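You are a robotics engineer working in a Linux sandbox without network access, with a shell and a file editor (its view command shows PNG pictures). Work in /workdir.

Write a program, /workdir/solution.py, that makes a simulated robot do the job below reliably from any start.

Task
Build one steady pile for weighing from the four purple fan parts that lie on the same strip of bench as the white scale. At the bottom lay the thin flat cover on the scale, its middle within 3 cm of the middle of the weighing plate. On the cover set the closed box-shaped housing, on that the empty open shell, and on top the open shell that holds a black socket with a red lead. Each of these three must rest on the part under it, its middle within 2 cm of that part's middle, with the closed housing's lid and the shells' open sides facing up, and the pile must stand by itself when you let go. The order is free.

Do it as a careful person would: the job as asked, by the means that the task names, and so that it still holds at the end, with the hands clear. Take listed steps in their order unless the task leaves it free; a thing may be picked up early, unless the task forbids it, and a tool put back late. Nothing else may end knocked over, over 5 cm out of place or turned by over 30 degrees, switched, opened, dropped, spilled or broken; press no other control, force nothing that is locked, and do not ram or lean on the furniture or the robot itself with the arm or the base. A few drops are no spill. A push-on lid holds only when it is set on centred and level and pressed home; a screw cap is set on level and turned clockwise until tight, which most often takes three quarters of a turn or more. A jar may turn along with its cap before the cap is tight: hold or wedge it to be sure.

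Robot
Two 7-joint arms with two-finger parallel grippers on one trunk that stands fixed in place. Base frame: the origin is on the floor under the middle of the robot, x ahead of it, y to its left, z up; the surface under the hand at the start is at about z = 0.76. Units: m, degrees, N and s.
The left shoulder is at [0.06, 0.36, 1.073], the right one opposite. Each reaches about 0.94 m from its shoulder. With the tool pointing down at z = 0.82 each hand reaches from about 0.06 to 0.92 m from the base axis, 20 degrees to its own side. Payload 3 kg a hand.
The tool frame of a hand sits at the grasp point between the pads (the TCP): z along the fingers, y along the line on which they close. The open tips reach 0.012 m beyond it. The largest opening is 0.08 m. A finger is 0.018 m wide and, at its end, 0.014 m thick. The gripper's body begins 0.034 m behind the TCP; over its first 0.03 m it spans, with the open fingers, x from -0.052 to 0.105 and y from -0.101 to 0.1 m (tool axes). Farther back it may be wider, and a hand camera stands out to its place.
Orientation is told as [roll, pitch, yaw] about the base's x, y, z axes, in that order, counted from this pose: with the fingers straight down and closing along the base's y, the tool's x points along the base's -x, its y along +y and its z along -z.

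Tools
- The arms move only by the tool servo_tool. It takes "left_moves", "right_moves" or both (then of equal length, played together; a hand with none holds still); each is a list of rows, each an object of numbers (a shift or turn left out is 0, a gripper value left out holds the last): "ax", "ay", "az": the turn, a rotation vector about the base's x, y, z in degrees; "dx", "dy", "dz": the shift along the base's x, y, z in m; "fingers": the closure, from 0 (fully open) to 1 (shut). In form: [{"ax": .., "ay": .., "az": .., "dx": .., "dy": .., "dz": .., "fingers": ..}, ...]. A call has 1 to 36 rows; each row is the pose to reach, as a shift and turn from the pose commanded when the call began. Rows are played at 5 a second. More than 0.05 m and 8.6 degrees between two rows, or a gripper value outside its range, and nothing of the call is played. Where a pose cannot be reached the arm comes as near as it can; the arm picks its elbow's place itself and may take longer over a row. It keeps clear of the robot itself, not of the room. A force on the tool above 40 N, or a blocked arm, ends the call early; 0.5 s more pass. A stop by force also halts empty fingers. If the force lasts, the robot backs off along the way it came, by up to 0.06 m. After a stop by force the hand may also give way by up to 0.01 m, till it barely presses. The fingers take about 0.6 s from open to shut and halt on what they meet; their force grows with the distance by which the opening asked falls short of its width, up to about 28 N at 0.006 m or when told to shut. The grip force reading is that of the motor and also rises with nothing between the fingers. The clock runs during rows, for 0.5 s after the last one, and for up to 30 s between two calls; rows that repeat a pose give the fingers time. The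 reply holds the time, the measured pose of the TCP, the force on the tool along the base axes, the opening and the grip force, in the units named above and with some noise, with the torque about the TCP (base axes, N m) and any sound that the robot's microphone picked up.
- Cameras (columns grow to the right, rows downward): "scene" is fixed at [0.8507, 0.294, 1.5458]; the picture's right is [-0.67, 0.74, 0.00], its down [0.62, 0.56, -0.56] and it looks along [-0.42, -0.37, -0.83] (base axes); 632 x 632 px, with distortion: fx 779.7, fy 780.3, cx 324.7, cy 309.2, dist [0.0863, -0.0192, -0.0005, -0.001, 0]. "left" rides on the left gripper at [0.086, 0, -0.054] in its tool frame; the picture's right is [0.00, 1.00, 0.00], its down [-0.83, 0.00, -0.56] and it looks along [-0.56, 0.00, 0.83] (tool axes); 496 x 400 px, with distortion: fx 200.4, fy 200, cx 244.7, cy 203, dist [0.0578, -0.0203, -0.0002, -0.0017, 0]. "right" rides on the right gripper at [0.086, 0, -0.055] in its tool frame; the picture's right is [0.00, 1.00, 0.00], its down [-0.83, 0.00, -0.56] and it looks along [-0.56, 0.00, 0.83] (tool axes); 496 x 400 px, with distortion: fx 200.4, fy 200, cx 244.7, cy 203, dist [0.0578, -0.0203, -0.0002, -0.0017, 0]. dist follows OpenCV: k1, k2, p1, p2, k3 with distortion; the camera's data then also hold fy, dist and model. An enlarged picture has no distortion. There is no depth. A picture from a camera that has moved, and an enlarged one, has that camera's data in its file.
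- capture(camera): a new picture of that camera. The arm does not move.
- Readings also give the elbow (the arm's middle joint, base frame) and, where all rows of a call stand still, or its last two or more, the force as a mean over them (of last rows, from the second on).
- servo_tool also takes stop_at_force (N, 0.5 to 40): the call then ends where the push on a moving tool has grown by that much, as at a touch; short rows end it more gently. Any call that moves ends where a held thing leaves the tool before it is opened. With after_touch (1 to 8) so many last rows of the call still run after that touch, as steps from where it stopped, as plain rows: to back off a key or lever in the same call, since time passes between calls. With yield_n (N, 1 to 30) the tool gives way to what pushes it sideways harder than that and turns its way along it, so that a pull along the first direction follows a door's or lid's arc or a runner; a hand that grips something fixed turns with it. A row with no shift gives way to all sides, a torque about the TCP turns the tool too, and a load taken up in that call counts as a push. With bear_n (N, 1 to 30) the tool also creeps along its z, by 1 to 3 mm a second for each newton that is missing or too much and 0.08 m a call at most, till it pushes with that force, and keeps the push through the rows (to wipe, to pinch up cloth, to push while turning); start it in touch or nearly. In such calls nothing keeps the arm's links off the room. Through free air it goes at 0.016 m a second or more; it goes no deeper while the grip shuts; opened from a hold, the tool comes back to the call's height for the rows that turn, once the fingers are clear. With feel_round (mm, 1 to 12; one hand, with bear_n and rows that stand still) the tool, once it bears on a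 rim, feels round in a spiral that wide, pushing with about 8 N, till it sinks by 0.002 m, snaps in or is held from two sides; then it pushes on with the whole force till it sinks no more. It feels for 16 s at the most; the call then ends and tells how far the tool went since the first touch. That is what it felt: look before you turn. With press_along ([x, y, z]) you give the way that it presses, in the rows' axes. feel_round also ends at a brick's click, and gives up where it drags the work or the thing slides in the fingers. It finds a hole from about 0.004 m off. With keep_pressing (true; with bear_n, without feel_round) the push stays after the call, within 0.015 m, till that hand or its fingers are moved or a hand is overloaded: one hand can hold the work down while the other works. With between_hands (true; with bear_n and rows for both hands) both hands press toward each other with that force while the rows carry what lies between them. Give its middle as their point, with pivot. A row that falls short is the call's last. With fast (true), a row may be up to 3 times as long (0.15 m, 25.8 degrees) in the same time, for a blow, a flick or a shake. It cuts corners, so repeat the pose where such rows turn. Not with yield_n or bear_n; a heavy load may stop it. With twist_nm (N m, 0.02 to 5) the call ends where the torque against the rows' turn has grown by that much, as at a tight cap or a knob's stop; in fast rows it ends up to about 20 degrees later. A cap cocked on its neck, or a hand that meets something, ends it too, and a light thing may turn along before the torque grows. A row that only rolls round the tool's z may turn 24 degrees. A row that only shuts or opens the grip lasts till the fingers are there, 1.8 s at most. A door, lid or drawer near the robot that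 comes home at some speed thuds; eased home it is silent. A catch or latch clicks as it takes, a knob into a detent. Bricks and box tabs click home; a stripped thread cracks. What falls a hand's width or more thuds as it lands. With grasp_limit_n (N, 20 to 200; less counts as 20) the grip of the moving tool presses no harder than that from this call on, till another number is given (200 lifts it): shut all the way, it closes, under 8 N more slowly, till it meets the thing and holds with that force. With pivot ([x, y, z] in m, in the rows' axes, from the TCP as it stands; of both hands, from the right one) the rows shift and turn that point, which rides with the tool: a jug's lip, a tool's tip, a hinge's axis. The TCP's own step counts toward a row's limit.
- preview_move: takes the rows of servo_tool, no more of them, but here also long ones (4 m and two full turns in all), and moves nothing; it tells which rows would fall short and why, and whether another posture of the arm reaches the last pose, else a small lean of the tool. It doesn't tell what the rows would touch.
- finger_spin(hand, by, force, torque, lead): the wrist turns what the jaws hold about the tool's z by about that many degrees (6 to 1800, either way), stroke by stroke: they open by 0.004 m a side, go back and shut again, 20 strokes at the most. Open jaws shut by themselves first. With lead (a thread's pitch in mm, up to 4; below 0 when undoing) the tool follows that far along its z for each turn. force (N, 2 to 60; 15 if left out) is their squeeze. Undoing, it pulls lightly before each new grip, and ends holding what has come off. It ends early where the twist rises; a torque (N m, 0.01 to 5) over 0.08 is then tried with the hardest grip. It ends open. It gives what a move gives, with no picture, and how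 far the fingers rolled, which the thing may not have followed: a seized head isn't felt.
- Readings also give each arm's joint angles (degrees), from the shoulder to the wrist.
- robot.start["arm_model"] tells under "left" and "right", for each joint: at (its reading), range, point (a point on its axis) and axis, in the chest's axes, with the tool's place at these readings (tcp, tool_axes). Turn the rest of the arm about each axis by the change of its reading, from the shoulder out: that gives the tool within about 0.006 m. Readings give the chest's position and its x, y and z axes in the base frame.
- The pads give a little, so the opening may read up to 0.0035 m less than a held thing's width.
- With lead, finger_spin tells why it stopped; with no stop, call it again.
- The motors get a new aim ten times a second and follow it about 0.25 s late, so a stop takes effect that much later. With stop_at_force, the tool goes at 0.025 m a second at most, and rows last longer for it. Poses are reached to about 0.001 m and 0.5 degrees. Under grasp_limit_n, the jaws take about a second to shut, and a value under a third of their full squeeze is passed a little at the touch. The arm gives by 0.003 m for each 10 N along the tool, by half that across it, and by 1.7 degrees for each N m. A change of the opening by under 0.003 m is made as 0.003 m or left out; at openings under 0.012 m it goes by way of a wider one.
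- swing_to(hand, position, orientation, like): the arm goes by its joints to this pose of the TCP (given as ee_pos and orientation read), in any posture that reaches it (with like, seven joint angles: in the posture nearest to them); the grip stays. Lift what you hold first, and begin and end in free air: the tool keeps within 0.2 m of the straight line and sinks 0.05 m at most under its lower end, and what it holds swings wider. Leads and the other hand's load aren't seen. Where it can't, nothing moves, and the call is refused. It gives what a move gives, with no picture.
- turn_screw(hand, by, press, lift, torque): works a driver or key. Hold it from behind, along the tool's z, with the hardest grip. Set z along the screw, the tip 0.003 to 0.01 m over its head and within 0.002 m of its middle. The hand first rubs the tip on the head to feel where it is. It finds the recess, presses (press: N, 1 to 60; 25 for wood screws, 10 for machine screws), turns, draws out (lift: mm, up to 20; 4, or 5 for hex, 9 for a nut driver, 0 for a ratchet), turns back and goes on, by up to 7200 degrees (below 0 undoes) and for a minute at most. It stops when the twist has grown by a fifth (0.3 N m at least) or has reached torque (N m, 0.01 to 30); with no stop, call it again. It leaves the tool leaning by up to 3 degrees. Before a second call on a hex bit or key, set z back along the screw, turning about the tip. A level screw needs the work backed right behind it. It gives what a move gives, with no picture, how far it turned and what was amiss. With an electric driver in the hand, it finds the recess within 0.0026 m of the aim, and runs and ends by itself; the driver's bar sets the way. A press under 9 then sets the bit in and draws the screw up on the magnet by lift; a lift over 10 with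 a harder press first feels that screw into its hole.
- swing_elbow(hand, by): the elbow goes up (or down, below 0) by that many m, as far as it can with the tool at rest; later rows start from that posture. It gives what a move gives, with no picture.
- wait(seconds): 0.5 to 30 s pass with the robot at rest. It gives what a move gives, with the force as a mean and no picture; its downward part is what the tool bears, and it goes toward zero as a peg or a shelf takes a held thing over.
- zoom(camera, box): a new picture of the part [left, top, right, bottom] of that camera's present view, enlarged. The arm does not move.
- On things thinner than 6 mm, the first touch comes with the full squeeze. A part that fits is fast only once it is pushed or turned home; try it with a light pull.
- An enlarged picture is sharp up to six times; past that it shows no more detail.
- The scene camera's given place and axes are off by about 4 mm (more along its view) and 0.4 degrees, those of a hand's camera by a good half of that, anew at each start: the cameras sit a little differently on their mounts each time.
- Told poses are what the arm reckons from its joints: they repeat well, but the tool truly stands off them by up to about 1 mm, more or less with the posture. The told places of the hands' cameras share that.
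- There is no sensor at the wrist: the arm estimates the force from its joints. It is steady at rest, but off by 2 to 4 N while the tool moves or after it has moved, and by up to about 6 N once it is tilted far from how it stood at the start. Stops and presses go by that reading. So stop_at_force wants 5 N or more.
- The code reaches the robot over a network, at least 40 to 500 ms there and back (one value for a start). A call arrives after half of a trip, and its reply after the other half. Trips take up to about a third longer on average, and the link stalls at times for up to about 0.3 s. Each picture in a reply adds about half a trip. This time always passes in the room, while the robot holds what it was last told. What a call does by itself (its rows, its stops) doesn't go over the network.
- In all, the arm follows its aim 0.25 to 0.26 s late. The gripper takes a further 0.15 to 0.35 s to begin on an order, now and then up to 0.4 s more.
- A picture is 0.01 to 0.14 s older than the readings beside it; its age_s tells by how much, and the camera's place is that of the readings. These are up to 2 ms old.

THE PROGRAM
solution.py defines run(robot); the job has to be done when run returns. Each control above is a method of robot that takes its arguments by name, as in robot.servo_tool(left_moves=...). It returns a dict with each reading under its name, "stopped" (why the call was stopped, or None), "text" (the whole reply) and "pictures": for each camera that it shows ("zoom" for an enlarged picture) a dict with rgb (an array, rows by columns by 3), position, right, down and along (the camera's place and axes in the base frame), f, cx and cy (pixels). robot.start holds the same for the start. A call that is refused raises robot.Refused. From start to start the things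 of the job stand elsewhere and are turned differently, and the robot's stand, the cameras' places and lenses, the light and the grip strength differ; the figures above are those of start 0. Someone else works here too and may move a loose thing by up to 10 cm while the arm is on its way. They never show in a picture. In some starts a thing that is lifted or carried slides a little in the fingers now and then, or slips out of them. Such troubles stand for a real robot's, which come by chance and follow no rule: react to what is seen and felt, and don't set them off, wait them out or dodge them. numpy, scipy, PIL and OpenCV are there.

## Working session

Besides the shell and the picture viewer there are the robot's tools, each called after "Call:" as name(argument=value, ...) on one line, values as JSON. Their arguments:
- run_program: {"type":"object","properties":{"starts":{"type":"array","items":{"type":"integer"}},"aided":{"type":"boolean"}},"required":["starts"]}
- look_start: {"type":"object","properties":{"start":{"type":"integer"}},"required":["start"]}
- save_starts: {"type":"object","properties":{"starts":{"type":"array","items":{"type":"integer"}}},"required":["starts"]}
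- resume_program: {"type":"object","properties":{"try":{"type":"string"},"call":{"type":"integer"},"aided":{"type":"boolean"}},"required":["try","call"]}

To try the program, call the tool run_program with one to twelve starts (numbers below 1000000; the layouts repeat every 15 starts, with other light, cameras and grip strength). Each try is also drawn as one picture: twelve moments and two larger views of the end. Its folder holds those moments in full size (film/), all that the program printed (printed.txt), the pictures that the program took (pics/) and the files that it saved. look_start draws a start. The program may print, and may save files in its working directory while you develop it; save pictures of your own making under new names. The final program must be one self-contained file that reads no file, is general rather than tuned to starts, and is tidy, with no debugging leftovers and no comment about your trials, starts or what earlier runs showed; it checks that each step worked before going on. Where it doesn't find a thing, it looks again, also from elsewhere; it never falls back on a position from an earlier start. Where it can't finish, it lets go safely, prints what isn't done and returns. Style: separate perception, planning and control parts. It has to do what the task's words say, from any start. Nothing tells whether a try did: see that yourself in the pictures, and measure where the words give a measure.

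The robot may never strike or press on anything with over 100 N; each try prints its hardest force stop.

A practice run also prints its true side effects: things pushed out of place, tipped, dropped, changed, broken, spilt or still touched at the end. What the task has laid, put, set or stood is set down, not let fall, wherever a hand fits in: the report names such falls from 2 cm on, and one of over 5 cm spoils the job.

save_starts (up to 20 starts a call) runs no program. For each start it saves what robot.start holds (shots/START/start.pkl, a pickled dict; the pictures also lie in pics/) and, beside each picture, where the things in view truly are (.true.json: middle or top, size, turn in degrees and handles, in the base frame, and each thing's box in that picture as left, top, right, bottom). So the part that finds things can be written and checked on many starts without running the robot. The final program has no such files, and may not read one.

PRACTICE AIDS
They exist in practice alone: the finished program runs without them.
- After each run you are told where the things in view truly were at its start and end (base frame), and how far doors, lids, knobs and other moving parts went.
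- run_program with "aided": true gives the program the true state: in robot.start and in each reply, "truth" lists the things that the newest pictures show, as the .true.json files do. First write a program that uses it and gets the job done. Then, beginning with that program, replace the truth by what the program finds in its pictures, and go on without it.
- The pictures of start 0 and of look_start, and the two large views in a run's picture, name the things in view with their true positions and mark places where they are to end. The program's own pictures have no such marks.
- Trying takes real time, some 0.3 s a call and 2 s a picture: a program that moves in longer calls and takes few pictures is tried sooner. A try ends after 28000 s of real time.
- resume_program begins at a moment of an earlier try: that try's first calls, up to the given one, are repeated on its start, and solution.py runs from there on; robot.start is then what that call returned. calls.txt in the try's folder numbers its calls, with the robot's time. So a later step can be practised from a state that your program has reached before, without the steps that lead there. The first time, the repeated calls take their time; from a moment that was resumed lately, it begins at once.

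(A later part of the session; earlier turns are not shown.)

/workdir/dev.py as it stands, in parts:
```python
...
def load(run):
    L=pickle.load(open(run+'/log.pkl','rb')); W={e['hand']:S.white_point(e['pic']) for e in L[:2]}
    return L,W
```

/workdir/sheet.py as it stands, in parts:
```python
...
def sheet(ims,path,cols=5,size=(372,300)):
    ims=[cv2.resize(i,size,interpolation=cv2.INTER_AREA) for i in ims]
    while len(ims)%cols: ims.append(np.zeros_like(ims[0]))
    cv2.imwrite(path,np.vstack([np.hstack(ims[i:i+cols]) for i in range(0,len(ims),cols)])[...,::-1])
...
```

View /workdir/v/a.png

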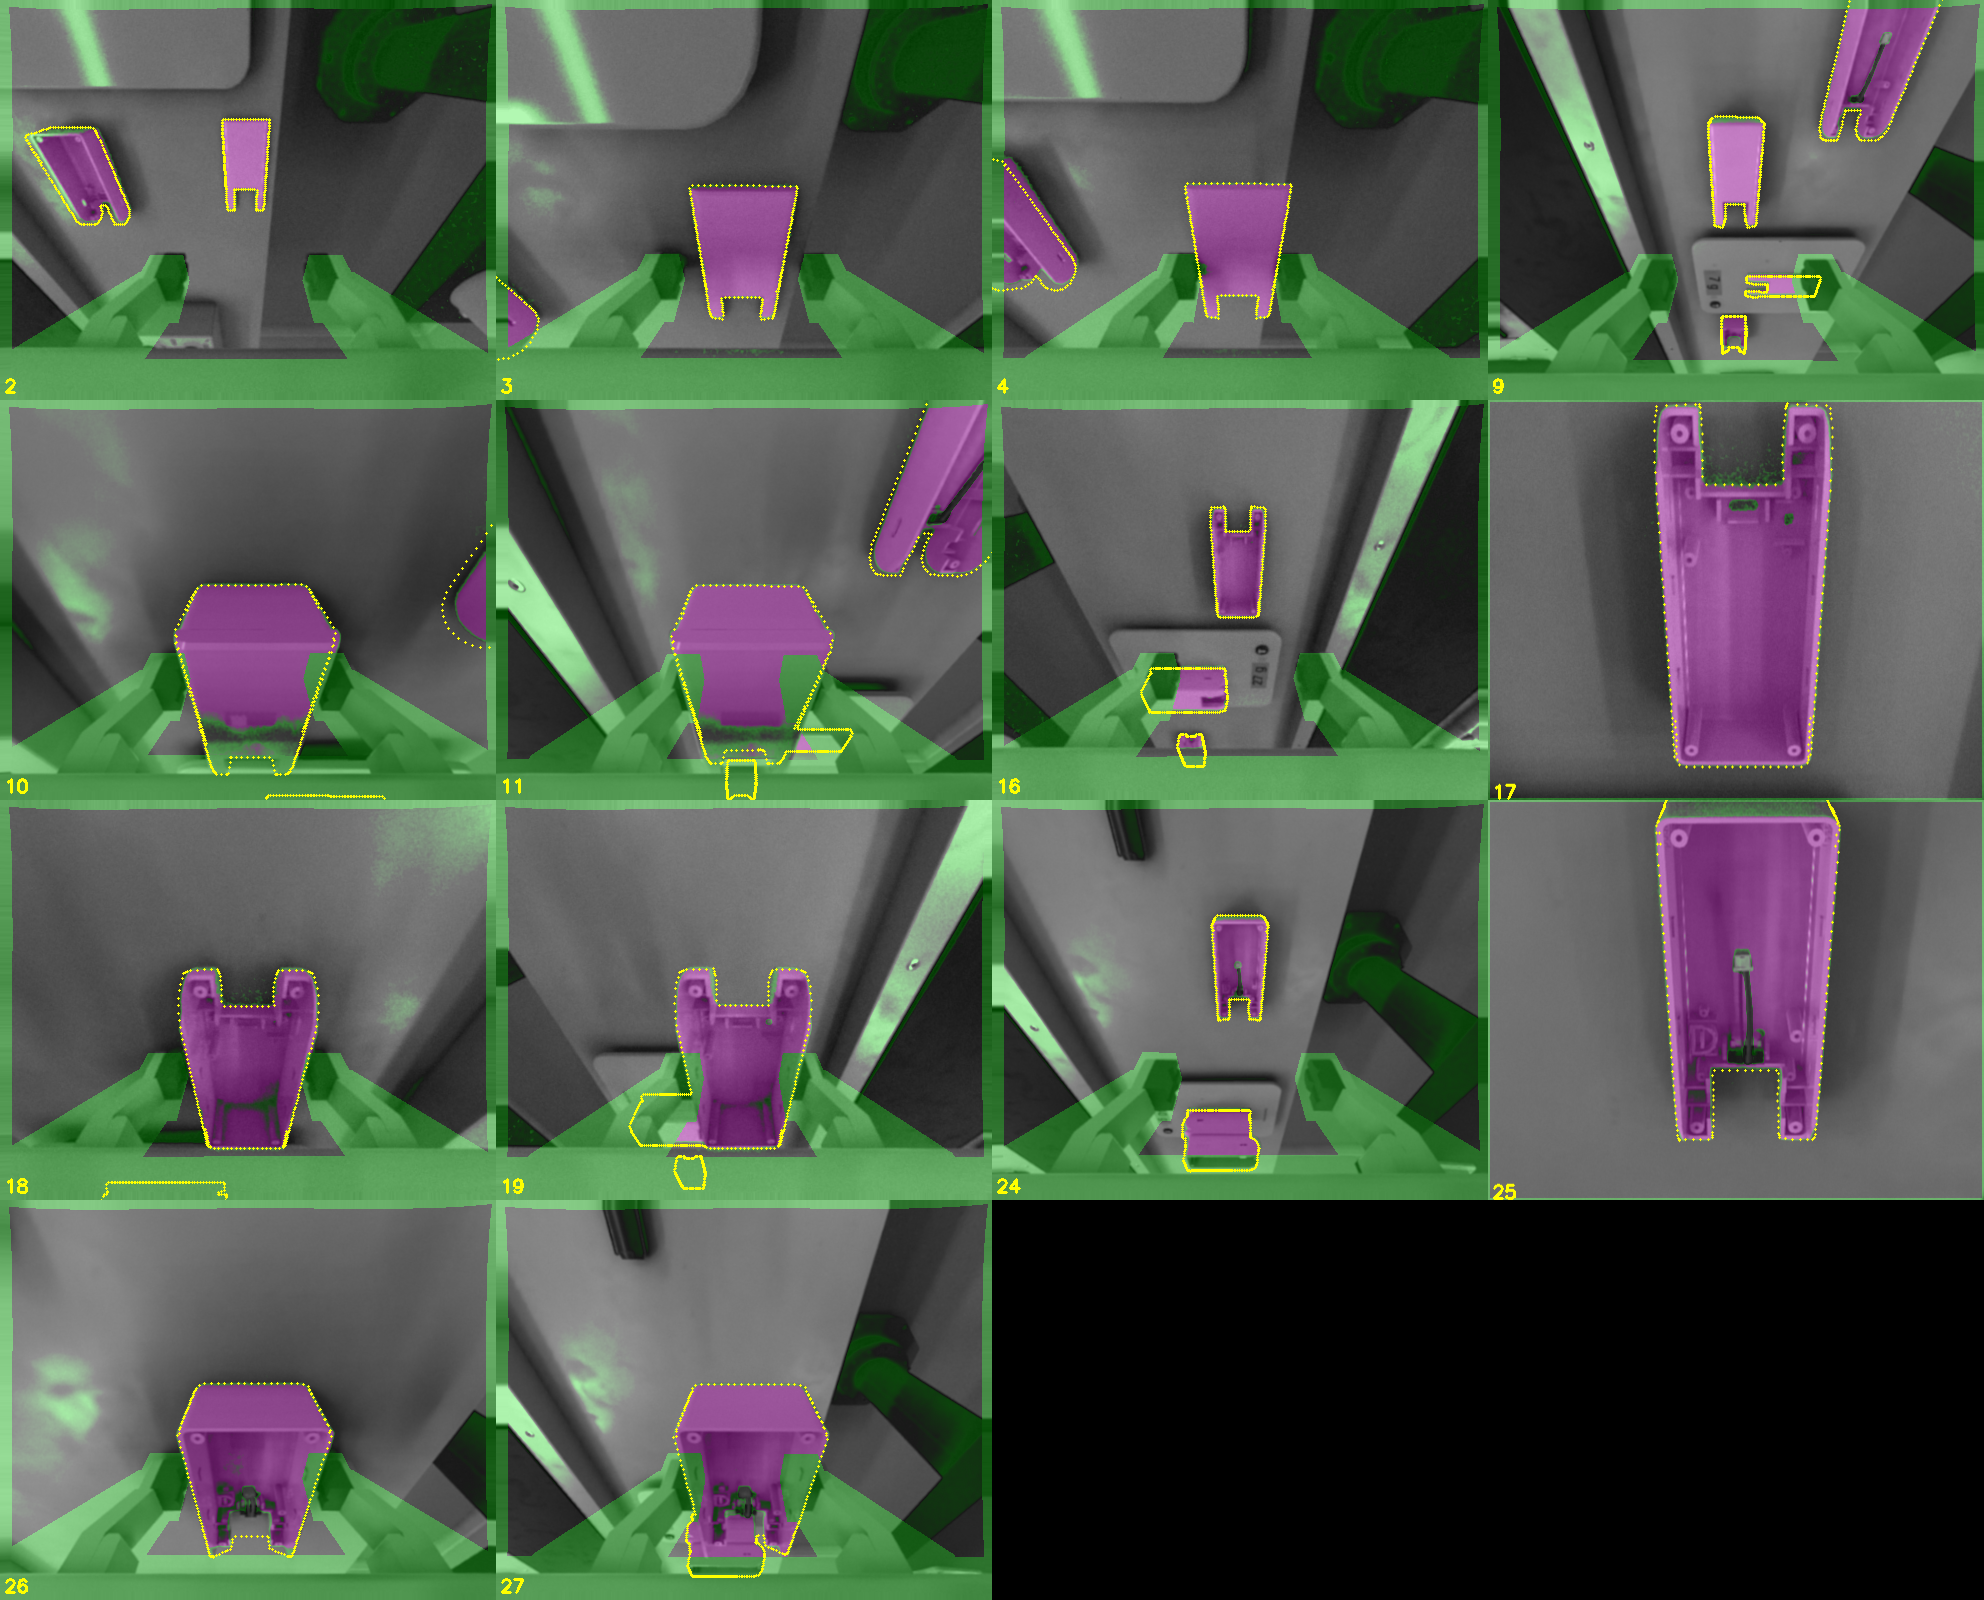

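```bash
cd /workdir; ls; ls src runs; cat src/a_shapes.py src/b_vision.py
```

```text
aided1.py
all.py
col.py
col2.py
collect.py
ctl_dev.py
dev.py
meas.py
meas2.py
pics
runs
sheet.py
shots
solution.py
src
start0
t1.py
v
runs:
002_start8
003_start8
004_start1
004_start2
004_start3
004_start8
005_start3
007_start13
007_start21
007_start26
007_start3
007_start4
007_start9

src:
a_shapes.py
b_vision.py
"""Pile the four purple fan parts on the scale: cover, housing, empty shell, wired shell.

The file has four sections: geometry, perception, planning and control. The robot works in
rounds: it surveys the bench with both hand cameras, plans one step from what it sees, and
carries that step out. A part that was shifted or dropped is thus simply found again.
"""
from dataclasses import dataclass

import cv2
import numpy as np
from scipy import ndimage
from scipy.spatial.transform import Rotation

# ======================================================================================
# Geometry: poses and the shapes of the parts, the scale and the gripper (metres, degrees)
# ======================================================================================

MM = 0.001
UP = np.array([0.0, 0.0, 1.0])
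BENCH_Z = 0.76
SCALE_SIZE = np.array([0.22, 0.17, 0.018])      # x points toward the display
PLATE_MIDDLE = np.array([-0.018, 0.0, 0.009])   # from the middle of the scale's body
RAIL_WIDTH, RAIL_HEIGHT = 0.032, 0.027          # the rail between the strip and the belt
STRIP_WIDTH = 0.31
TIP = 0.012                                     # the finger tips reach this far past the TCP
WIDEST_GAP = 0.08
TOOL_DOWN = np.diag([-1.0, 1.0, -1.0])


def turn(axis, degrees):
    return Rotation.from_rotvec(np.asarray(axis, float) * degrees, degrees=True).as_matrix()


def unit(vector):
    return vector / np.linalg.norm(vector)


def wrap(degrees, period=360.0):
    return (degrees + period / 2) % period - period / 2


@dataclass
class Pose:
    """Axes (as columns) and origin of a thing. A part's x runs toward its prongs, its z
    toward its lid or open side, and its origin is the middle of its bounding box."""
    R: np.ndarray
    t: np.ndarray

    def __matmul__(self, other):
        return Pose(self.R @ other.R, self.R @ other.t + self.t)

    def inverse(self):
        return Pose(self.R.T, -self.R.T @ self.t)

    def world(self, points):
        return np.asarray(points) @ self.R.T + self.t

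    def local(self, points):
        return (np.asarray(points) - self.t) @ self.R

    def shifted(self, by):
        return Pose(self.R, self.t + by)

    def at_height(self, z):
        return Pose(self.R, np.array([self.t[0], self.t[1], z]))

    def angle_to(self, other):
        return np.degrees(Rotation.from_matrix(other.R @ self.R.T).magnitude())

    @property
    def yaw(self):
        return np.degrees(np.arctan2(self.R[1, 0], self.R[0, 0]))

    @property
    def tilt(self):
        return np.degrees(np.arccos(np.clip(self.R[2, 2], -1, 1)))


def level_pose(position, yaw):
    return Pose(turn(UP, yaw), np.array(position, float))


def tool_pose(position, yaw):
    """A hand that points straight down; at yaw 0 its camera is on the robot's side."""
    return Pose(turn(UP, yaw) @ TOOL_DOWN, np.array(position, float))


def corners(low, high):
    return np.array([[x, y, z] for x in (low[0], high[0]) for y in (low[1], high[1])
                     for z in (low[2], high[2])], float)


class Shape:
    """The outside of a part as three convex pieces: its body and its two sides, which run
    out into the prongs. Points are given in mm for y > 0, with z from the foot."""

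    def __init__(self, size, body, side):
        self.size = np.array(size) * MM
        self.height = self.size[2]
        mirror, foot = np.array([1, -1, 1]), np.array([0, 0, size[2] / 2])
        body, side = (np.array(body) - foot) * MM, (np.array(side) - foot) * MM
        self.pieces = [np.vstack([body, body * mirror]), side, side * mirror]
        self.points = np.vstack(self.pieces)


def rounded_prong(y, radius, inset=0.0):
    """The half circle in which a shell's side ends."""
    angles = np.radians(np.linspace(-90, 90, 7))
    return [(39 + (radius - inset) * np.cos(a), y, radius + (radius - inset) * np.sin(a))
            for a in angles]


def lid_points(z):
    body = [(-52, 22, z), (-52, 21, z + 3), (-50, 18, z + 6), (19, 18, z + 6), (19, 22, z)]
    side = [(x, y, z + h) for x in (-50, 41) for y, h in ((22, 0), (21.3, 3), (18, 6), (13, 6))]
    return body, side + [(50, y, z + h) for y, h in ((22, 0), (21, 2.5), (13, 3.5), (13, 0))]


SHELL_BODY = [(-52.5, 19, 27), (-52.5, 19, 2.5), (-50, 19, 0), (-51, 21.3, 27), (-51, 21.3, 2),
              (15, 20, 27), (29, 12, 11), (29, 12, 0)]
SHELL_SIDE = ([(-49.5, 22, 27), (-49.5, 22, 2.5), (-49.5, 19.5, 0), (-49.5, 20, 27),
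               (39, 20, 27), (39, 19.5, 0), (39, 11.3, 0), (20, 11.3, 18), (50.5, 11.3, 19),
               (52.5, 11.3, 13.5), (50.5, 11.3, 6.8), (45.8, 11.3, 1.8)]
              + rounded_prong(22, 13.5, 0.5))
SHELL = Shape((105, 44, 27), SHELL_BODY, SHELL_SIDE)
COVER = Shape((102, 44, 6), *(np.add(points, (1, 0, 0)) for points in lid_points(0)))
HOUSING = Shape((105, 44, 33), SHELL_BODY + lid_points(27)[0], SHELL_SIDE + lid_points(27)[1])

ORDER = ("cover", "housing", "empty shell", "wired shell")
SHAPES = dict(zip(ORDER, (COVER, HOUSING, SHELL, SHELL)))


def foot_z(shape, pose):
    return pose.world(shape.points)[:, 2].min()


def top_z(shape, pose):
    return pose.world(shape.points)[:, 2].max()


def gripper_outline(gap):
    """Convex pieces, in the tool's axes, that hide things from the hand's own camera."""
    half = gap / 2
    pad = corners((-0.010, half - MM, -0.009), (0.010, half + 0.015, TIP + MM))
    link = np.vstack([corners((-0.010, half + 0.003, -0.009), (0.010, half + 0.016, 0.003)),
                      corners((-0.014, half + 0.016, -0.036), (0.014, half + 0.042, -0.03))])
    body = corners((-0.035, -0.1, -0.05), (0.03, 0.1, -0.036))
    mirror = np.array([1, -1, 1])
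    return [pad, link, pad * mirror, link * mirror, body]


# ======================================================================================
# Perception: colour evidence, silhouette fits, the scale and the rail
# ======================================================================================

PURPLE = np.array([0.075, 0.18])    # log(R/G), log(B/G) of the parts against the grey bench
MOUNT_ERROR = 0.0025                # how far a hand camera may sit from its told place


def chroma(rgb):
    return np.log((rgb[..., [0, 2]] + 3.0) / (rgb[..., [1]] + 3.0))


def white_point(picture):
    """The camera's colour cast: the commonest tint of the bright pixels of a wide view."""
    rgb = cv2.blur(picture["rgb"].astype(np.float32), (3, 3))
    green = rgb[..., 1]
    bright = (green > np.percentile(green, 55)) & (rgb.max(axis=2) < 245)
    return np.median(chroma(rgb[bright]), axis=0)


class View:
    """One picture without distortion. Its evidence is +1 where a pixel is purple, -1 where
    it is not, and 0 where glare or the gripper leaves that open."""

    def __init__(self, picture, hand, white, hiding):
        self.hand = hand
        self.eye = np.array(picture["position"], float)
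        self.axes = np.array([picture["right"], picture["down"], picture["along"]], float)
        self.f = picture["f"]
        self.centre = np.array([picture["cx"], picture["cy"]], float)
        self.offset = np.zeros(3)
        rgb, self.seen = self._undistorted(picture)
        self.seen &= ~self.mask(hiding)
        self.grey = rgb.mean(axis=2)
        self.tint = chroma(cv2.GaussianBlur(rgb, (0, 0), 0.8)) - white.astype(np.float32)
        self.evidence = self._evidence()

    def _undistorted(self, picture):
        rgb = picture["rgb"].astype(np.float32)
        self.shape = rgb.shape[:2]
        given = np.array([[self.f, 0, self.centre[0]],
                          [0, picture.get("fy", self.f), self.centre[1]], [0, 0, 1]])
        wanted = given.copy()
        wanted[1, 1] = self.f
        dist = np.array(picture.get("dist", np.zeros(5)), float)
        u, v = cv2.initUndistortRectifyMap(given, dist, None, wanted, self.shape[::-1],
                                           cv2.CV_32FC1)
        seen = (u > 1) & (v > 1) & (u < self.shape[1] - 2) & (v < self.shape[0] - 2)
        return cv2.remap(rgb, u, v, cv2.INTER_LINEAR, borderMode=cv2.BORDER_REPLICATE), seen

    def _evidence(self):
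        grey = cv2.GaussianBlur(self.grey, (0, 0), 0.8)
        tint = self.tint * (grey / (grey + 8))[..., None]
        along = tint @ (PURPLE / PURPLE.dot(PURPLE))
        across = tint @ (np.array([PURPLE[1], -PURPLE[0]]) / PURPLE.dot(PURPLE))
        purple = along - 1.5 * np.maximum(np.abs(across) - 0.35, 0)
        evidence = np.clip((purple - 0.45) / 0.25, -1, 1)
        usual = np.percentile(grey[self.seen], 80)
        glare = np.clip((grey - min(1.12 * usual, 215)) / 25, 0, 1)
        dark = np.clip((30 - grey) / 15, 0, 1)
        evidence *= np.where(evidence < 0, 1 - glare, 1) * (1 - 0.8 * dark) * self.seen
        return evidence.astype(np.float32)

    def in_camera(self, points):
        return (np.asarray(points) - self.eye) @ self.axes.T + self.offset

    def project(self, points):
        q = self.in_camera(points)
        return self.centre + self.f * q[..., :2] / np.maximum(q[..., 2:], 0.005)

    def pixel_size(self, point):
        return max(self.in_camera(point)[2], 0.02) / self.f

    def sample(self, image, uv):
        uv = np.asarray(uv, np.float32)
        return cv2.remap(image.astype(np.float32, copy=False), uv[..., 0], uv[..., 1],
                         cv2.INTER_LINEAR, borderMode=cv2.BORDER_CONSTANT)

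    def mask(self, pieces):
        """The pixels covered by convex pieces that are given by their corner points."""
        mask = np.zeros(self.shape, np.uint8)
        for points in pieces:
            uv = np.clip(self.project(points), -5000, 5000)
            hull = cv2.convexHull(np.round(uv * 16).astype(np.int32))
            cv2.fillConvexPoly(mask, hull, 1, cv2.LINE_8, 4)
        return mask.astype(bool)


def pieces_of(parts):
    return [pose.world(piece) for shape, pose in parts for piece in shape.pieces]


def outline(view, parts, count):
    """For each of the first `count` parts, points on the outline of all parts together:
    their places in the room, their pixels and their outward normals in the picture."""
    hulls = []
    for points in pieces_of(parts):
        uv = view.project(points)
        ring = cv2.convexHull(uv.astype(np.float32), returnPoints=False)[:, 0]
        edge = np.roll(uv[ring], -1, axis=0) - uv[ring]
        length = np.linalg.norm(edge, axis=1) + 1e-9
        normal = np.stack([edge[:, 1], -edge[:, 0]], axis=1) / length[:, None]
        hulls.append((points[ring], normal, (normal * uv[ring]).sum(axis=1)))
    result = []
    for index in range(count):
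        places, normals = [], []
        for ring, normal, _ in hulls[3 * index:3 * index + 3]:
            closed = np.vstack([ring, ring[:1]])
            run = np.r_[0, np.cumsum(np.linalg.norm(np.diff(closed, axis=0), axis=1))]
            steps = np.arange(MM, run[-1], 2.5 * MM)
            places.append(np.stack([np.interp(steps, run, c) for c in closed.T], axis=1))
            normals.append(normal[np.searchsorted(run, steps) - 1])
        places, normals = np.vstack(places), np.vstack(normals)
        uv = view.project(places)
        beyond = uv + normals * (MM / view.pixel_size(parts[index][1].t))
        free = view.in_camera(places)[:, 2] > 0.02
        for _, normal, limit in hulls:
            free &= (beyond @ normal.T > limit).any(axis=1)
        result.append((places[free], uv[free], normals[free]))
    return result


def find_edges(view, uv, normals, reach):
    """Along each normal, the distance in pixels to where purple ends, and how clear that is."""
    steps = np.linspace(-reach, reach, 21)
    profile = view.sample(view.evidence, uv[:, None] + steps[None, :, None] * normals[:, None])
    total = np.cumsum(profile, axis=1) - profile / 2
    best = total.max(axis=1)
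    clarity = np.clip(np.minimum(best - total[:, 0], best - total[:, -1]) / 2.5, 0, 1)
    odds = np.exp(3 * (total - best[:, None]))
    odds /= odds.sum(axis=1, keepdims=True)
    distance = odds @ steps
    return distance, clarity, odds @ steps ** 2 - distance ** 2


@dataclass
class Guess:
    """A part to be fitted: where it is thought to be, and how surely. The spreads are for
    shifts (m) along and turns (degrees) about the given axes."""
    shape: Shape
    pose: Pose
    spread: tuple
    axes: np.ndarray = None


RESTING = (0.03, 0.03, 0.001, 0.3, 0.3, 30)
TUMBLED = (0.03, 0.03, 0.02, 30, 30, 30)
IN_PLACE = (0.001, 0.001, 0.0005, 0.3, 0.3, 1)
IN_HAND = (0.015, 0.0005, 0.015, 0.5, 10, 0.5)


def fit(views, guesses, others=(), reach=0.012, adjust_cameras=False):
    """Move the guessed parts until their outline lies on the purple edges in all views."""
    count = len(guesses)
    poses = [guess.pose for guess in guesses]
    hands = sorted({view.hand for view in views}) if adjust_cameras else []
    offsets = np.zeros((len(hands), 3))
    size = 6 * count + offsets.size
    for stage in np.maximum(reach * 0.75 ** np.arange(9), 0.003):
        matrix, pull = np.zeros((size, size)), np.zeros(size)
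        parts = [(guess.shape, pose) for guess, pose in zip(guesses, poses)] + list(others)
        for view in views:
            if hands:
                view.offset = offsets[hands.index(view.hand)]
            for index, (places, uv, normals) in enumerate(outline(view, parts, count)):
                if len(uv) == 0:
                    continue
                pixel = view.pixel_size(poses[index].t)
                span = max(stage / pixel, 3.0)
                distance, clarity, blur = find_edges(view, uv, normals, span)
                weight = 0.15 * clarity / (0.3 + (0.4 * MM / pixel) ** 2 + blur)
                weight /= 1 + (2.5 * distance / span) ** 2
                slant = -(normals * (uv - view.centre)).sum(axis=1) / view.f
                slope = np.c_[normals, slant] * view.f / view.in_camera(places)[:, 2:]
                rows = np.zeros((len(uv), size))
                shift = slope @ view.axes
                rows[:, 6 * index:6 * index + 6] = np.c_[
                    shift, np.cross(places - poses[index].t, shift)]
                if hands:
                    first = 6 * count + 3 * hands.index(view.hand)
                    rows[:, first:first + 3] = slope
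                matrix += rows.T @ (rows * weight[:, None])
                pull += rows.T @ (weight * distance)
        for index, (guess, pose) in enumerate(zip(guesses, poses)):
            block = slice(6 * index, 6 * index + 6)
            axes = np.kron(np.eye(2), np.eye(3) if guess.axes is None else guess.axes)
            spread = np.r_[guess.spread[:3], np.radians(guess.spread[3:])]
            prior = axes @ np.diag(spread ** -2.0) @ axes.T
            back = Rotation.from_matrix(guess.pose.R @ pose.R.T).as_rotvec()
            matrix[block, block] += prior + np.diag([stage ** -2] * 3 + [(20 * stage) ** -2] * 3)
            pull[block] += prior @ np.r_[guess.pose.t - pose.t, back]
        matrix[6 * count:, 6 * count:] += np.eye(offsets.size) / MOUNT_ERROR ** 2
        pull[6 * count:] -= offsets.ravel() / MOUNT_ERROR ** 2
        step = np.linalg.solve(matrix, pull)
        poses = [Pose(Rotation.from_rotvec(move[3:]).as_matrix() @ pose.R, pose.t + move[:3])
                 for pose, move in zip(poses, step[:6 * count].reshape(-1, 6))]
        offsets += step[6 * count:].reshape(-1, 3)
    return poses


def agreement(views, part, others=()):
    """The share of a part's visible outline that lies on a purple edge, and the length of
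    that visible outline (m, summed over the views)."""
    hits = visible = 0
    for view in views:
        _, uv, normals = outline(view, [part, *others], 1)[0]
        if len(uv) == 0:
            continue
        margin = max(2 * MM / view.pixel_size(part[1].t), 2.0) * normals
        inner, outer = view.sample(view.evidence, np.stack([uv - margin, uv + margin]))
        good = (inner > 0) & (outer < 0)
        hits += good.sum()
        visible += (good | (inner < -0.3) | (outer > 0.3)).sum()
    return hits / max(visible, 1), visible * 2.5 * MM
```

```bash
cd /workdir; cat dev.py sheet.py t1.py ctl_dev.py collect.py
```

```text
import pickle,glob,numpy as np,cv2,sys,types
S=types.ModuleType('S'); sys.modules['S']=S
exec(compile(''.join(open(f).read() for f in sorted(glob.glob('src/*.py'))),'all.py','exec'),S.__dict__)
open('all.py','w').write(''.join(open(f).read() for f in sorted(glob.glob('src/*.py'))))
from sheet import sheet,label
np.set_printoptions(precision=1,suppress=True,linewidth=160)
TN={'cover':'fan cover','housing':'closed fan shell','empty shell':'fan shell','wired shell':'wired fan shell'}
def tool(read,h): return S.Pose(S.Rotation.from_euler('xyz',read[h+'_orientation'],degrees=True).as_matrix()@S.TOOL_DOWN,np.array(read[h+'_ee_pos']))
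def mkview(e,W):
    h=e['hand']; T=tool(e['read'],h)
    return S.View(e['pic'],h,W[h],[T.world(p) for p in S.gripper_outline(e['read'][h+'_finger_gap'])])
def tpose(e,n):
    t=e['truth'][TN[n]]; c=np.array(t['centre'],float); c[2]=t['foot_top_z'][0]+S.SHAPES[n].height/2
    return S.level_pose(c,t['yaw'])
def draw(v,parts,ev=False,k=1):
    g=np.clip(v.grey*1.2,0,255); im=np.dstack([g,g,g])
    if ev:
        im*=0.7; im[...,0]+=70*np.maximum(v.evidence,0); im[...,2]+=70*np.maximum(v.evidence,0); im[...,1]+=70*(1-np.abs(v.evidence))
    im=np.clip(im,0,255).astype('u1')
    im=cv2.resize(im,None,fx=k,fy=k)
    if parts:
      for _,uv,_ in S.outline(v,parts,len(parts)):
        for p in uv: cv2.circle(im,tuple(np.round((p+0.5)*k-0.5).astype(int).tolist()),1,(255,255,0),-1)
    return im
def load(run):
    L=pickle.load(open(run+'/log.pkl','rb')); W={e['hand']:S.white_point(e['pic']) for e in L[:2]}
    return L,W
import pickle,sys,numpy as np,cv2
def sheet(ims,path,cols=5,size=(372,300)):
    ims=[cv2.resize(i,size,interpolation=cv2.INTER_AREA) for i in ims]
    while len(ims)%cols: ims.append(np.zeros_like(ims[0]))
    cv2.imwrite(path,np.vstack([np.hstack(ims[i:i+cols]) for i in range(0,len(ims),cols)])[...,::-1])
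def label(im,t):
    im=np.ascontiguousarray(im); cv2.putText(im,t,(4,392),0,0.6,(255,255,0),2); return im
if __name__=='__main__':
    L=pickle.load(open(sys.argv[1]+'/log.pkl','rb'))
    idx=eval(sys.argv[2])
    sheet([label(L[i]['pic']['rgb'].copy(),f"{i} {L[i]['tag']}") for i in idx],'v/a.png')
from dev import *
import time
ims=[]
for run in sorted(glob.glob('runs/007_*')):
    L,W=load(run); print(run,{h:np.round(w*100) for h,w in W.items()})
    for i,e in enumerate(L):
        k,_,n=e['tag'].partition(' ')
        if k not in('hover','straddle','held','hoverzoom'): continue
        n=[a for a,b in TN.items() if b==n][0]
        v=mkview(e,W); P=tpose(e,n); sh=S.SHAPES[n]
        if e['truth'][TN[n]]['tilt']>5: continue
        others=[(S.SHAPES[m],tpose(e,m)) for m in TN if m!=n]
        T=tool(e['read'],e['hand'])
        g=S.Guess(sh,P.shifted([0.003,0.003,0]),S.RESTING) if k!='held' else S.Guess(sh,P.shifted([0,0,0.006]),S.IN_HAND,T.R)
        t0=time.time(); Q=S.fit([v],[g],others,adjust_cameras=True)[0]
        print(f'  {i} {k:9s}{n:12s}',(Q.t-P.t)*1000,f'{S.wrap(Q.yaw-P.yaw):.1f} {Q.tilt:.1f}',v.offset*1000,np.round(S.agreement([v],(sh,Q),others),2).tolist()) if run[-2:] in('t9','13') else 0
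        if run[-2:]=='13': ims.append(label(draw(v,[(sh,Q)]+others,True),f'{i}'))
sheet(ims,'v/a.png',4,(496,400))
import numpy as np, pickle
from scipy.spatial.transform import Rotation as Rot
R0=np.diag([-1.,1.,-1.])
def ori(o): return Rot.from_euler('xyz',o,degrees=True)
class A:
    def __init__(s,robot): s.r=robot; s.last=robot.start
    def pos(s,h): return np.array(s.last[h+'_ee_pos'])
    def go(s,h,p,o,f=None,step=0.04,hold=1,**kw):
        p0=s.pos(h); r0=ori(s.last[h+'_orientation']); d=np.array(p)-p0
        rv=(ori(o)*r0.inv()).as_rotvec(degrees=True)
        n=int(max(1,np.ceil(np.linalg.norm(d)/step),np.ceil(np.linalg.norm(rv)/8)))
        rows=[]
        for i in list(range(1,n+1))+[n]*hold:
            t=i/n
            r=dict(dx=d[0]*t,dy=d[1]*t,dz=d[2]*t,ax=rv[0]*t,ay=rv[1]*t,az=rv[2]*t)
            if f is not None: r['fingers']=f
            rows.append({k:float(v) for k,v in r.items()})
        s.last=s.r.servo_tool(**{h+'_moves':rows},**kw)
        L=s.last
        if L['stopped']: print('STOP',L['time'],L[h+'_ee_pos'],L[h+'_finger_gap'],L['stopped'][:90])
        return L
def proj(c,P):
    d=np.array(P)-c['position']; z=d@c['along']
    return np.array([c['cx']+c['f']*(d@c['right'])/z,c['cy']+c['f']*(d@c['down'])/z])
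import numpy as np, pickle
from scipy.spatial.transform import Rotation as Rot
R0=np.diag([-1.,1.,-1.])
def ori(o): return Rot.from_euler('xyz',o,degrees=True)
class A:
    def __init__(s,robot): s.r=robot; s.last=robot.start
    def pos(s,h): return np.array(s.last[h+'_ee_pos'])
    def go(s,h,p,o,f=None,step=0.04,hold=1,**kw):
        p0=s.pos(h); r0=ori(s.last[h+'_orientation']); d=np.array(p)-p0
        rv=(ori(o)*r0.inv()).as_rotvec(degrees=True)
        n=int(max(1,np.ceil(np.linalg.norm(d)/step),np.ceil(np.linalg.norm(rv)/8)))
        rows=[]
        for i in list(range(1,n+1))+[n]*hold:
            t=i/n
            r=dict(dx=d[0]*t,dy=d[1]*t,dz=d[2]*t,ax=rv[0]*t,ay=rv[1]*t,az=rv[2]*t)
            if f is not None: r['fingers']=f
            rows.append({k:float(v) for k,v in r.items()})
        s.last=s.r.servo_tool(**{h+'_moves':rows},**kw)
        L=s.last
        if L['stopped'] and 'as much as' not in L['stopped']: print('STOP',L['time'],L[h+'_ee_pos'],L[h+'_finger_gap'],L['stopped'][:90])
        return L
def proj(c,P):
    d=np.array(P)-c['position']; z=d@c['along']
    return np.array([c['cx']+c['f']*(d@c['right'])/z,c['cy']+c['f']*(d@c['down'])/z])
def run(robot):
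    a=A(robot); log=[]; known={}
    def upd(th):
        cl=[t for t in th if t['name']=='closed fan shell']
        for t in th:
            n=t['name']
            if n=='fan cover':
                k=cl[0] if cl else known.get('closed fan shell')
                if k is not None and np.linalg.norm(np.array(t['centre'])-k['centre']-[0,0,0.016])<0.008: n='lid'
            known[n]=t
    def snap(h,tag,box=None):
        r=robot.capture(camera=h) if box is None else robot.zoom(camera=h,box=box)
        upd(r['truth'])
        log.append(dict(tag=tag,hand=h,pic=r['pictures'][h if box is None else 'zoom'],truth={k:dict(v) for k,v in known.items()},read={k:v for k,v in a.last.items() if k.startswith(h)}))
        return log[-1]['pic']
    upd(robot.start['truth'])
    def survey(tag):
        pan=np.array(known['kitchen scale pan']['top'])
        for h,s in(('left',1),('right',-1)):
            a.go(h,[pan[0]-0.04,pan[1]+s*0.19,0.97],[0,0,0],f=0)
        for h in('left','right'):
            c=snap(h,tag)
    top=0.778
    for n,h,yaw,yaw2,H,gz in [('fan cover','left',90,0,0.0058,0.0008),('closed fan shell','right',90,0,0.033,0.003),('fan shell','left',-90,0,0.027,0.003),('wired fan shell','right',90,90,0.027,0.003)]:
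      other='left' if h=='right' else 'right'
      for attempt in range(3):
        survey('survey '+n)
        t=known[n]; p=np.array(t['centre']); o=[0,0,yaw+(t['yaw']-90+90)%180-90]
        print(n,attempt,t['centre'],t['yaw'],t['tilt'])
        if t['tilt']>10: pickle.dump(log,open('log.pkl','wb')); return
        x,y=p[0],p[1]-0.005; z0=t['foot_top_z'][0]
        a.go(h,[x,y,0.90],o,f=0.2); c=snap(h,'hover '+n)
        if 'wired' in n or n=='fan shell':
            u,v=proj(c,p); snap(h,'hoverzoom '+n,[int(u-60),int(v-60),int(u+60),int(v+60)])
        a.go(h,[x,y,z0+0.012+gz],o,step=0.02,stop_at_force=6); snap(h,'straddle '+n)
        if np.linalg.norm(p-known[n]['centre'])>0.003:
            print('  MOVED',known[n]['centre'],known[n]['yaw'],known[n]['tilt']); a.go(h,[x,y,0.90],o); continue
        a.go(h,a.pos(h),o,f=1,hold=4)
        zg=a.pos(h)[2]-z0
        def rel(tag):
            upd(a.last['truth']); u=known[n]
            print('   ',tag,a.last['time'],np.round(a.pos(h),3),'rel',np.round((u['centre']-a.pos(h))*1000),u['yaw'],u['tilt'],a.last[h+'_finger_gap'])
        pan=np.array(known['kitchen scale pan']['top'])
        B=np.array([pan[0],pan[1],top+zg+0.03])
        a.go(h,[x,y,B[2]],o,step=0.02); rel('lift')
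        lost=a.last[h+'_finger_gap']<0.035
        if not lost:
            snap(h,'held '+n); o=[0,0,yaw2]
            a.go(h,B,o,step=0.02); rel('over')
            lost=a.last[h+'_finger_gap']<0.035
        if not lost:
            snap(h,'over '+n); snap(other,'watch '+n)
            a.go(h,B-[0,0,0.036],o,step=0.004,stop_at_force=5); rel('touch')
        a.go(h,a.pos(h),a.last[h+'_orientation'],f=0.2,hold=3)
        a.go(h,[*a.pos(h)[:2],0.95],a.last[h+'_orientation'],step=0.02)
        if not lost: break
      top+=H
    survey('final')
    for n,t in known.items():
        if 'fan' in n: print('END',n,t['centre'],t['yaw'],t['tilt'])
    pickle.dump(log,open('log.pkl','wb'))
```

```bash
cd /workdir; cat > t2.py <<'E'
from dev import *
ims=[]
for run in sorted(glob.glob('runs/007_*')):
    L,W=load(run)
    for e in L[:2]: ims.append(e['pic']['rgb'])
sheet(ims,'v/a.png',4,(496,400))
ims=[]
for n in range(0,12):
    s=pickle.load(open(f'shots/{n}/start.pkl','rb'))
    ims.append(s['pictures']['left' if n%2 else 'right']['rgb'])
sheet(ims,'v/b.png',4,(496,400))
print(s.keys()); print(L[0]['truth'].keys())
for k,v in L[0]['truth'].items(): print(k,v)
E
python t2.py
```

```text
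dict_keys(['stopped', 'text', 'time', 'left_ee_pos', 'left_orientation', 'left_force', 'left_torque', 'left_finger_gap', 'left_grasp_force', 'left_joint angles', 'left_elbow', 'right_ee_pos', 'right_orientation', 'right_force', 'right_torque', 'right_finger_gap', 'right_grasp_force', 'right_joint angles', 'right_elbow', 'chest position', 'chest axes', 'pictures', 'arm_model'])
dict_keys(['fan cover', 'kitchen scale pan', 'closed fan shell', 'fan shell', 'lid', 'wired fan shell', 'socket lead', 'charging socket', 'small button', 'belt speed dial', 'kitchen scale', 'belt direction switch', 'marker pen', 'belt mains switch', 'belt stop button', 'kitchen scale tare button'])
fan cover {'name': 'fan cover', 'centre': [0.584, 0.304, 0.763], 'size': [0.102, 0.044, 0.006], 'yaw': 90.0, 'tilt': 0, 'foot_top_z': [0.76, 0.766]}
kitchen scale pan {'name': 'kitchen scale pan', 'top': [0.612, 0.0, 0.778], 'size': [0.146, 0.14], 'yaw': 90.0}
closed fan shell {'name': 'closed fan shell', 'centre': [0.685, -0.17, 0.774], 'size': [0.105, 0.044, 0.027], 'yaw': 90.0, 'tilt': 0, 'foot_top_z': [0.76, 0.787]}
fan shell {'name': 'fan shell', 'centre': [0.685, 0.17, 0.774], 'size': [0.105, 0.044, 0.027], 'yaw': 90.0, 'tilt': 0, 'foot_top_z': [0.76, 0.787]}
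lid {'name': 'fan cover', 'centre': [0.685, -0.171, 0.79], 'size': [0.102, 0.044, 0.006], 'yaw': 90.0, 'tilt': 0, 'foot_top_z': [0.787, 0.793]}
wired fan shell {'name': 'wired fan shell', 'centre': [0.585, -0.26, 0.774], 'size': [0.105, 0.044, 0.027], 'yaw': 90.0, 'tilt': 0, 'foot_top_z': [0.76, 0.787]}
socket lead {'name': 'socket lead', 'centre': [0.586, -0.262, 0.779], 'moves': 'turns', 'axis': [-1.0, 0.0, 0.0], 'pivot': [0.585, -0.236, 0.772], 'now': -80.0, 'shut_open': [0.0, 105.0]}
charging socket {'name': 'charging socket', 'centre': [0.585, -0.236, 0.766], 'size': [0.006, 0.012, 0.012], 'yaw': 90.0, 'tilt': 0, 'foot_top_z': [0.76, 0.772]}
small button {'name': 'small button', 'centre': [0.599, -0.24, 0.764], 'size': [0.011, 0.009, 0.005], 'yaw': 90.0, 'tilt': 0, 'foot_top_z': [0.762, 0.767]}
belt speed dial {'name': 'belt speed dial', 'centre': [0.614, 0.465, 0.827], 'handles': [[0.614, 0.465, 0.833]], 'moves': 'turns', 'axis': [0.0, 0.0, -1.0], 'pivot': [0.614, 0.465, 0.82], 'now': 0.0, 'shut_open': [-60.0, 60.0]}
kitchen scale {'name': 'kitchen scale', 'centre': [0.63, 0.0, 0.769], 'size': [0.17, 0.22, 0.018], 'yaw': 90.0, 'tilt': 0, 'foot_top_z': [0.76, 0.778]}
belt direction switch {'name': 'belt direction switch', 'centre': [0.684, 0.462, 0.827], 'handles': [[0.684, 0.462, 0.833]], 'moves': 'turns', 'axis': [0.0, 0.0, -1.0], 'pivot': [0.684, 0.462, 0.82], 'now': 0.0, 'shut_open': [0.0, 60.0]}
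marker pen {'name': 'marker pen', 'centre': [0.665, -0.42, 0.769], 'size': [0.135, 0.02, 0.018], 'yaw': 90.0, 'tilt': 0, 'foot_top_z': [0.76, 0.778]}
belt mains switch {'name': 'belt mains switch', 'centre': [0.684, 0.528, 0.827], 'handles': [[0.684, 0.528, 0.833]], 'moves': 'turns', 'axis': [0.0, 0.0, -1.0], 'pivot': [0.684, 0.528, 0.82], 'now': 60.0, 'shut_open': [0.0, 60.0]}
belt stop button {'name': 'belt stop button', 'centre': [0.618, 0.575, 0.825], 'handles': [[0.618, 0.575, 0.831]], 'moves': 'slides', 'axis': [0.0, 0.0, -1.0], 'now': -0.0, 'shut_open': [0.0, 0.004]}
kitchen scale tare button {'name': 'kitchen scale tare button', 'centre': [0.716, 0.055, 0.779], 'handles': [[0.716, 0.055, 0.781]], 'moves': 'slides', 'axis': [0.0, 0.0, -1.0], 'now': -0.0, 'shut_open': [0.0, 0.002]}
```

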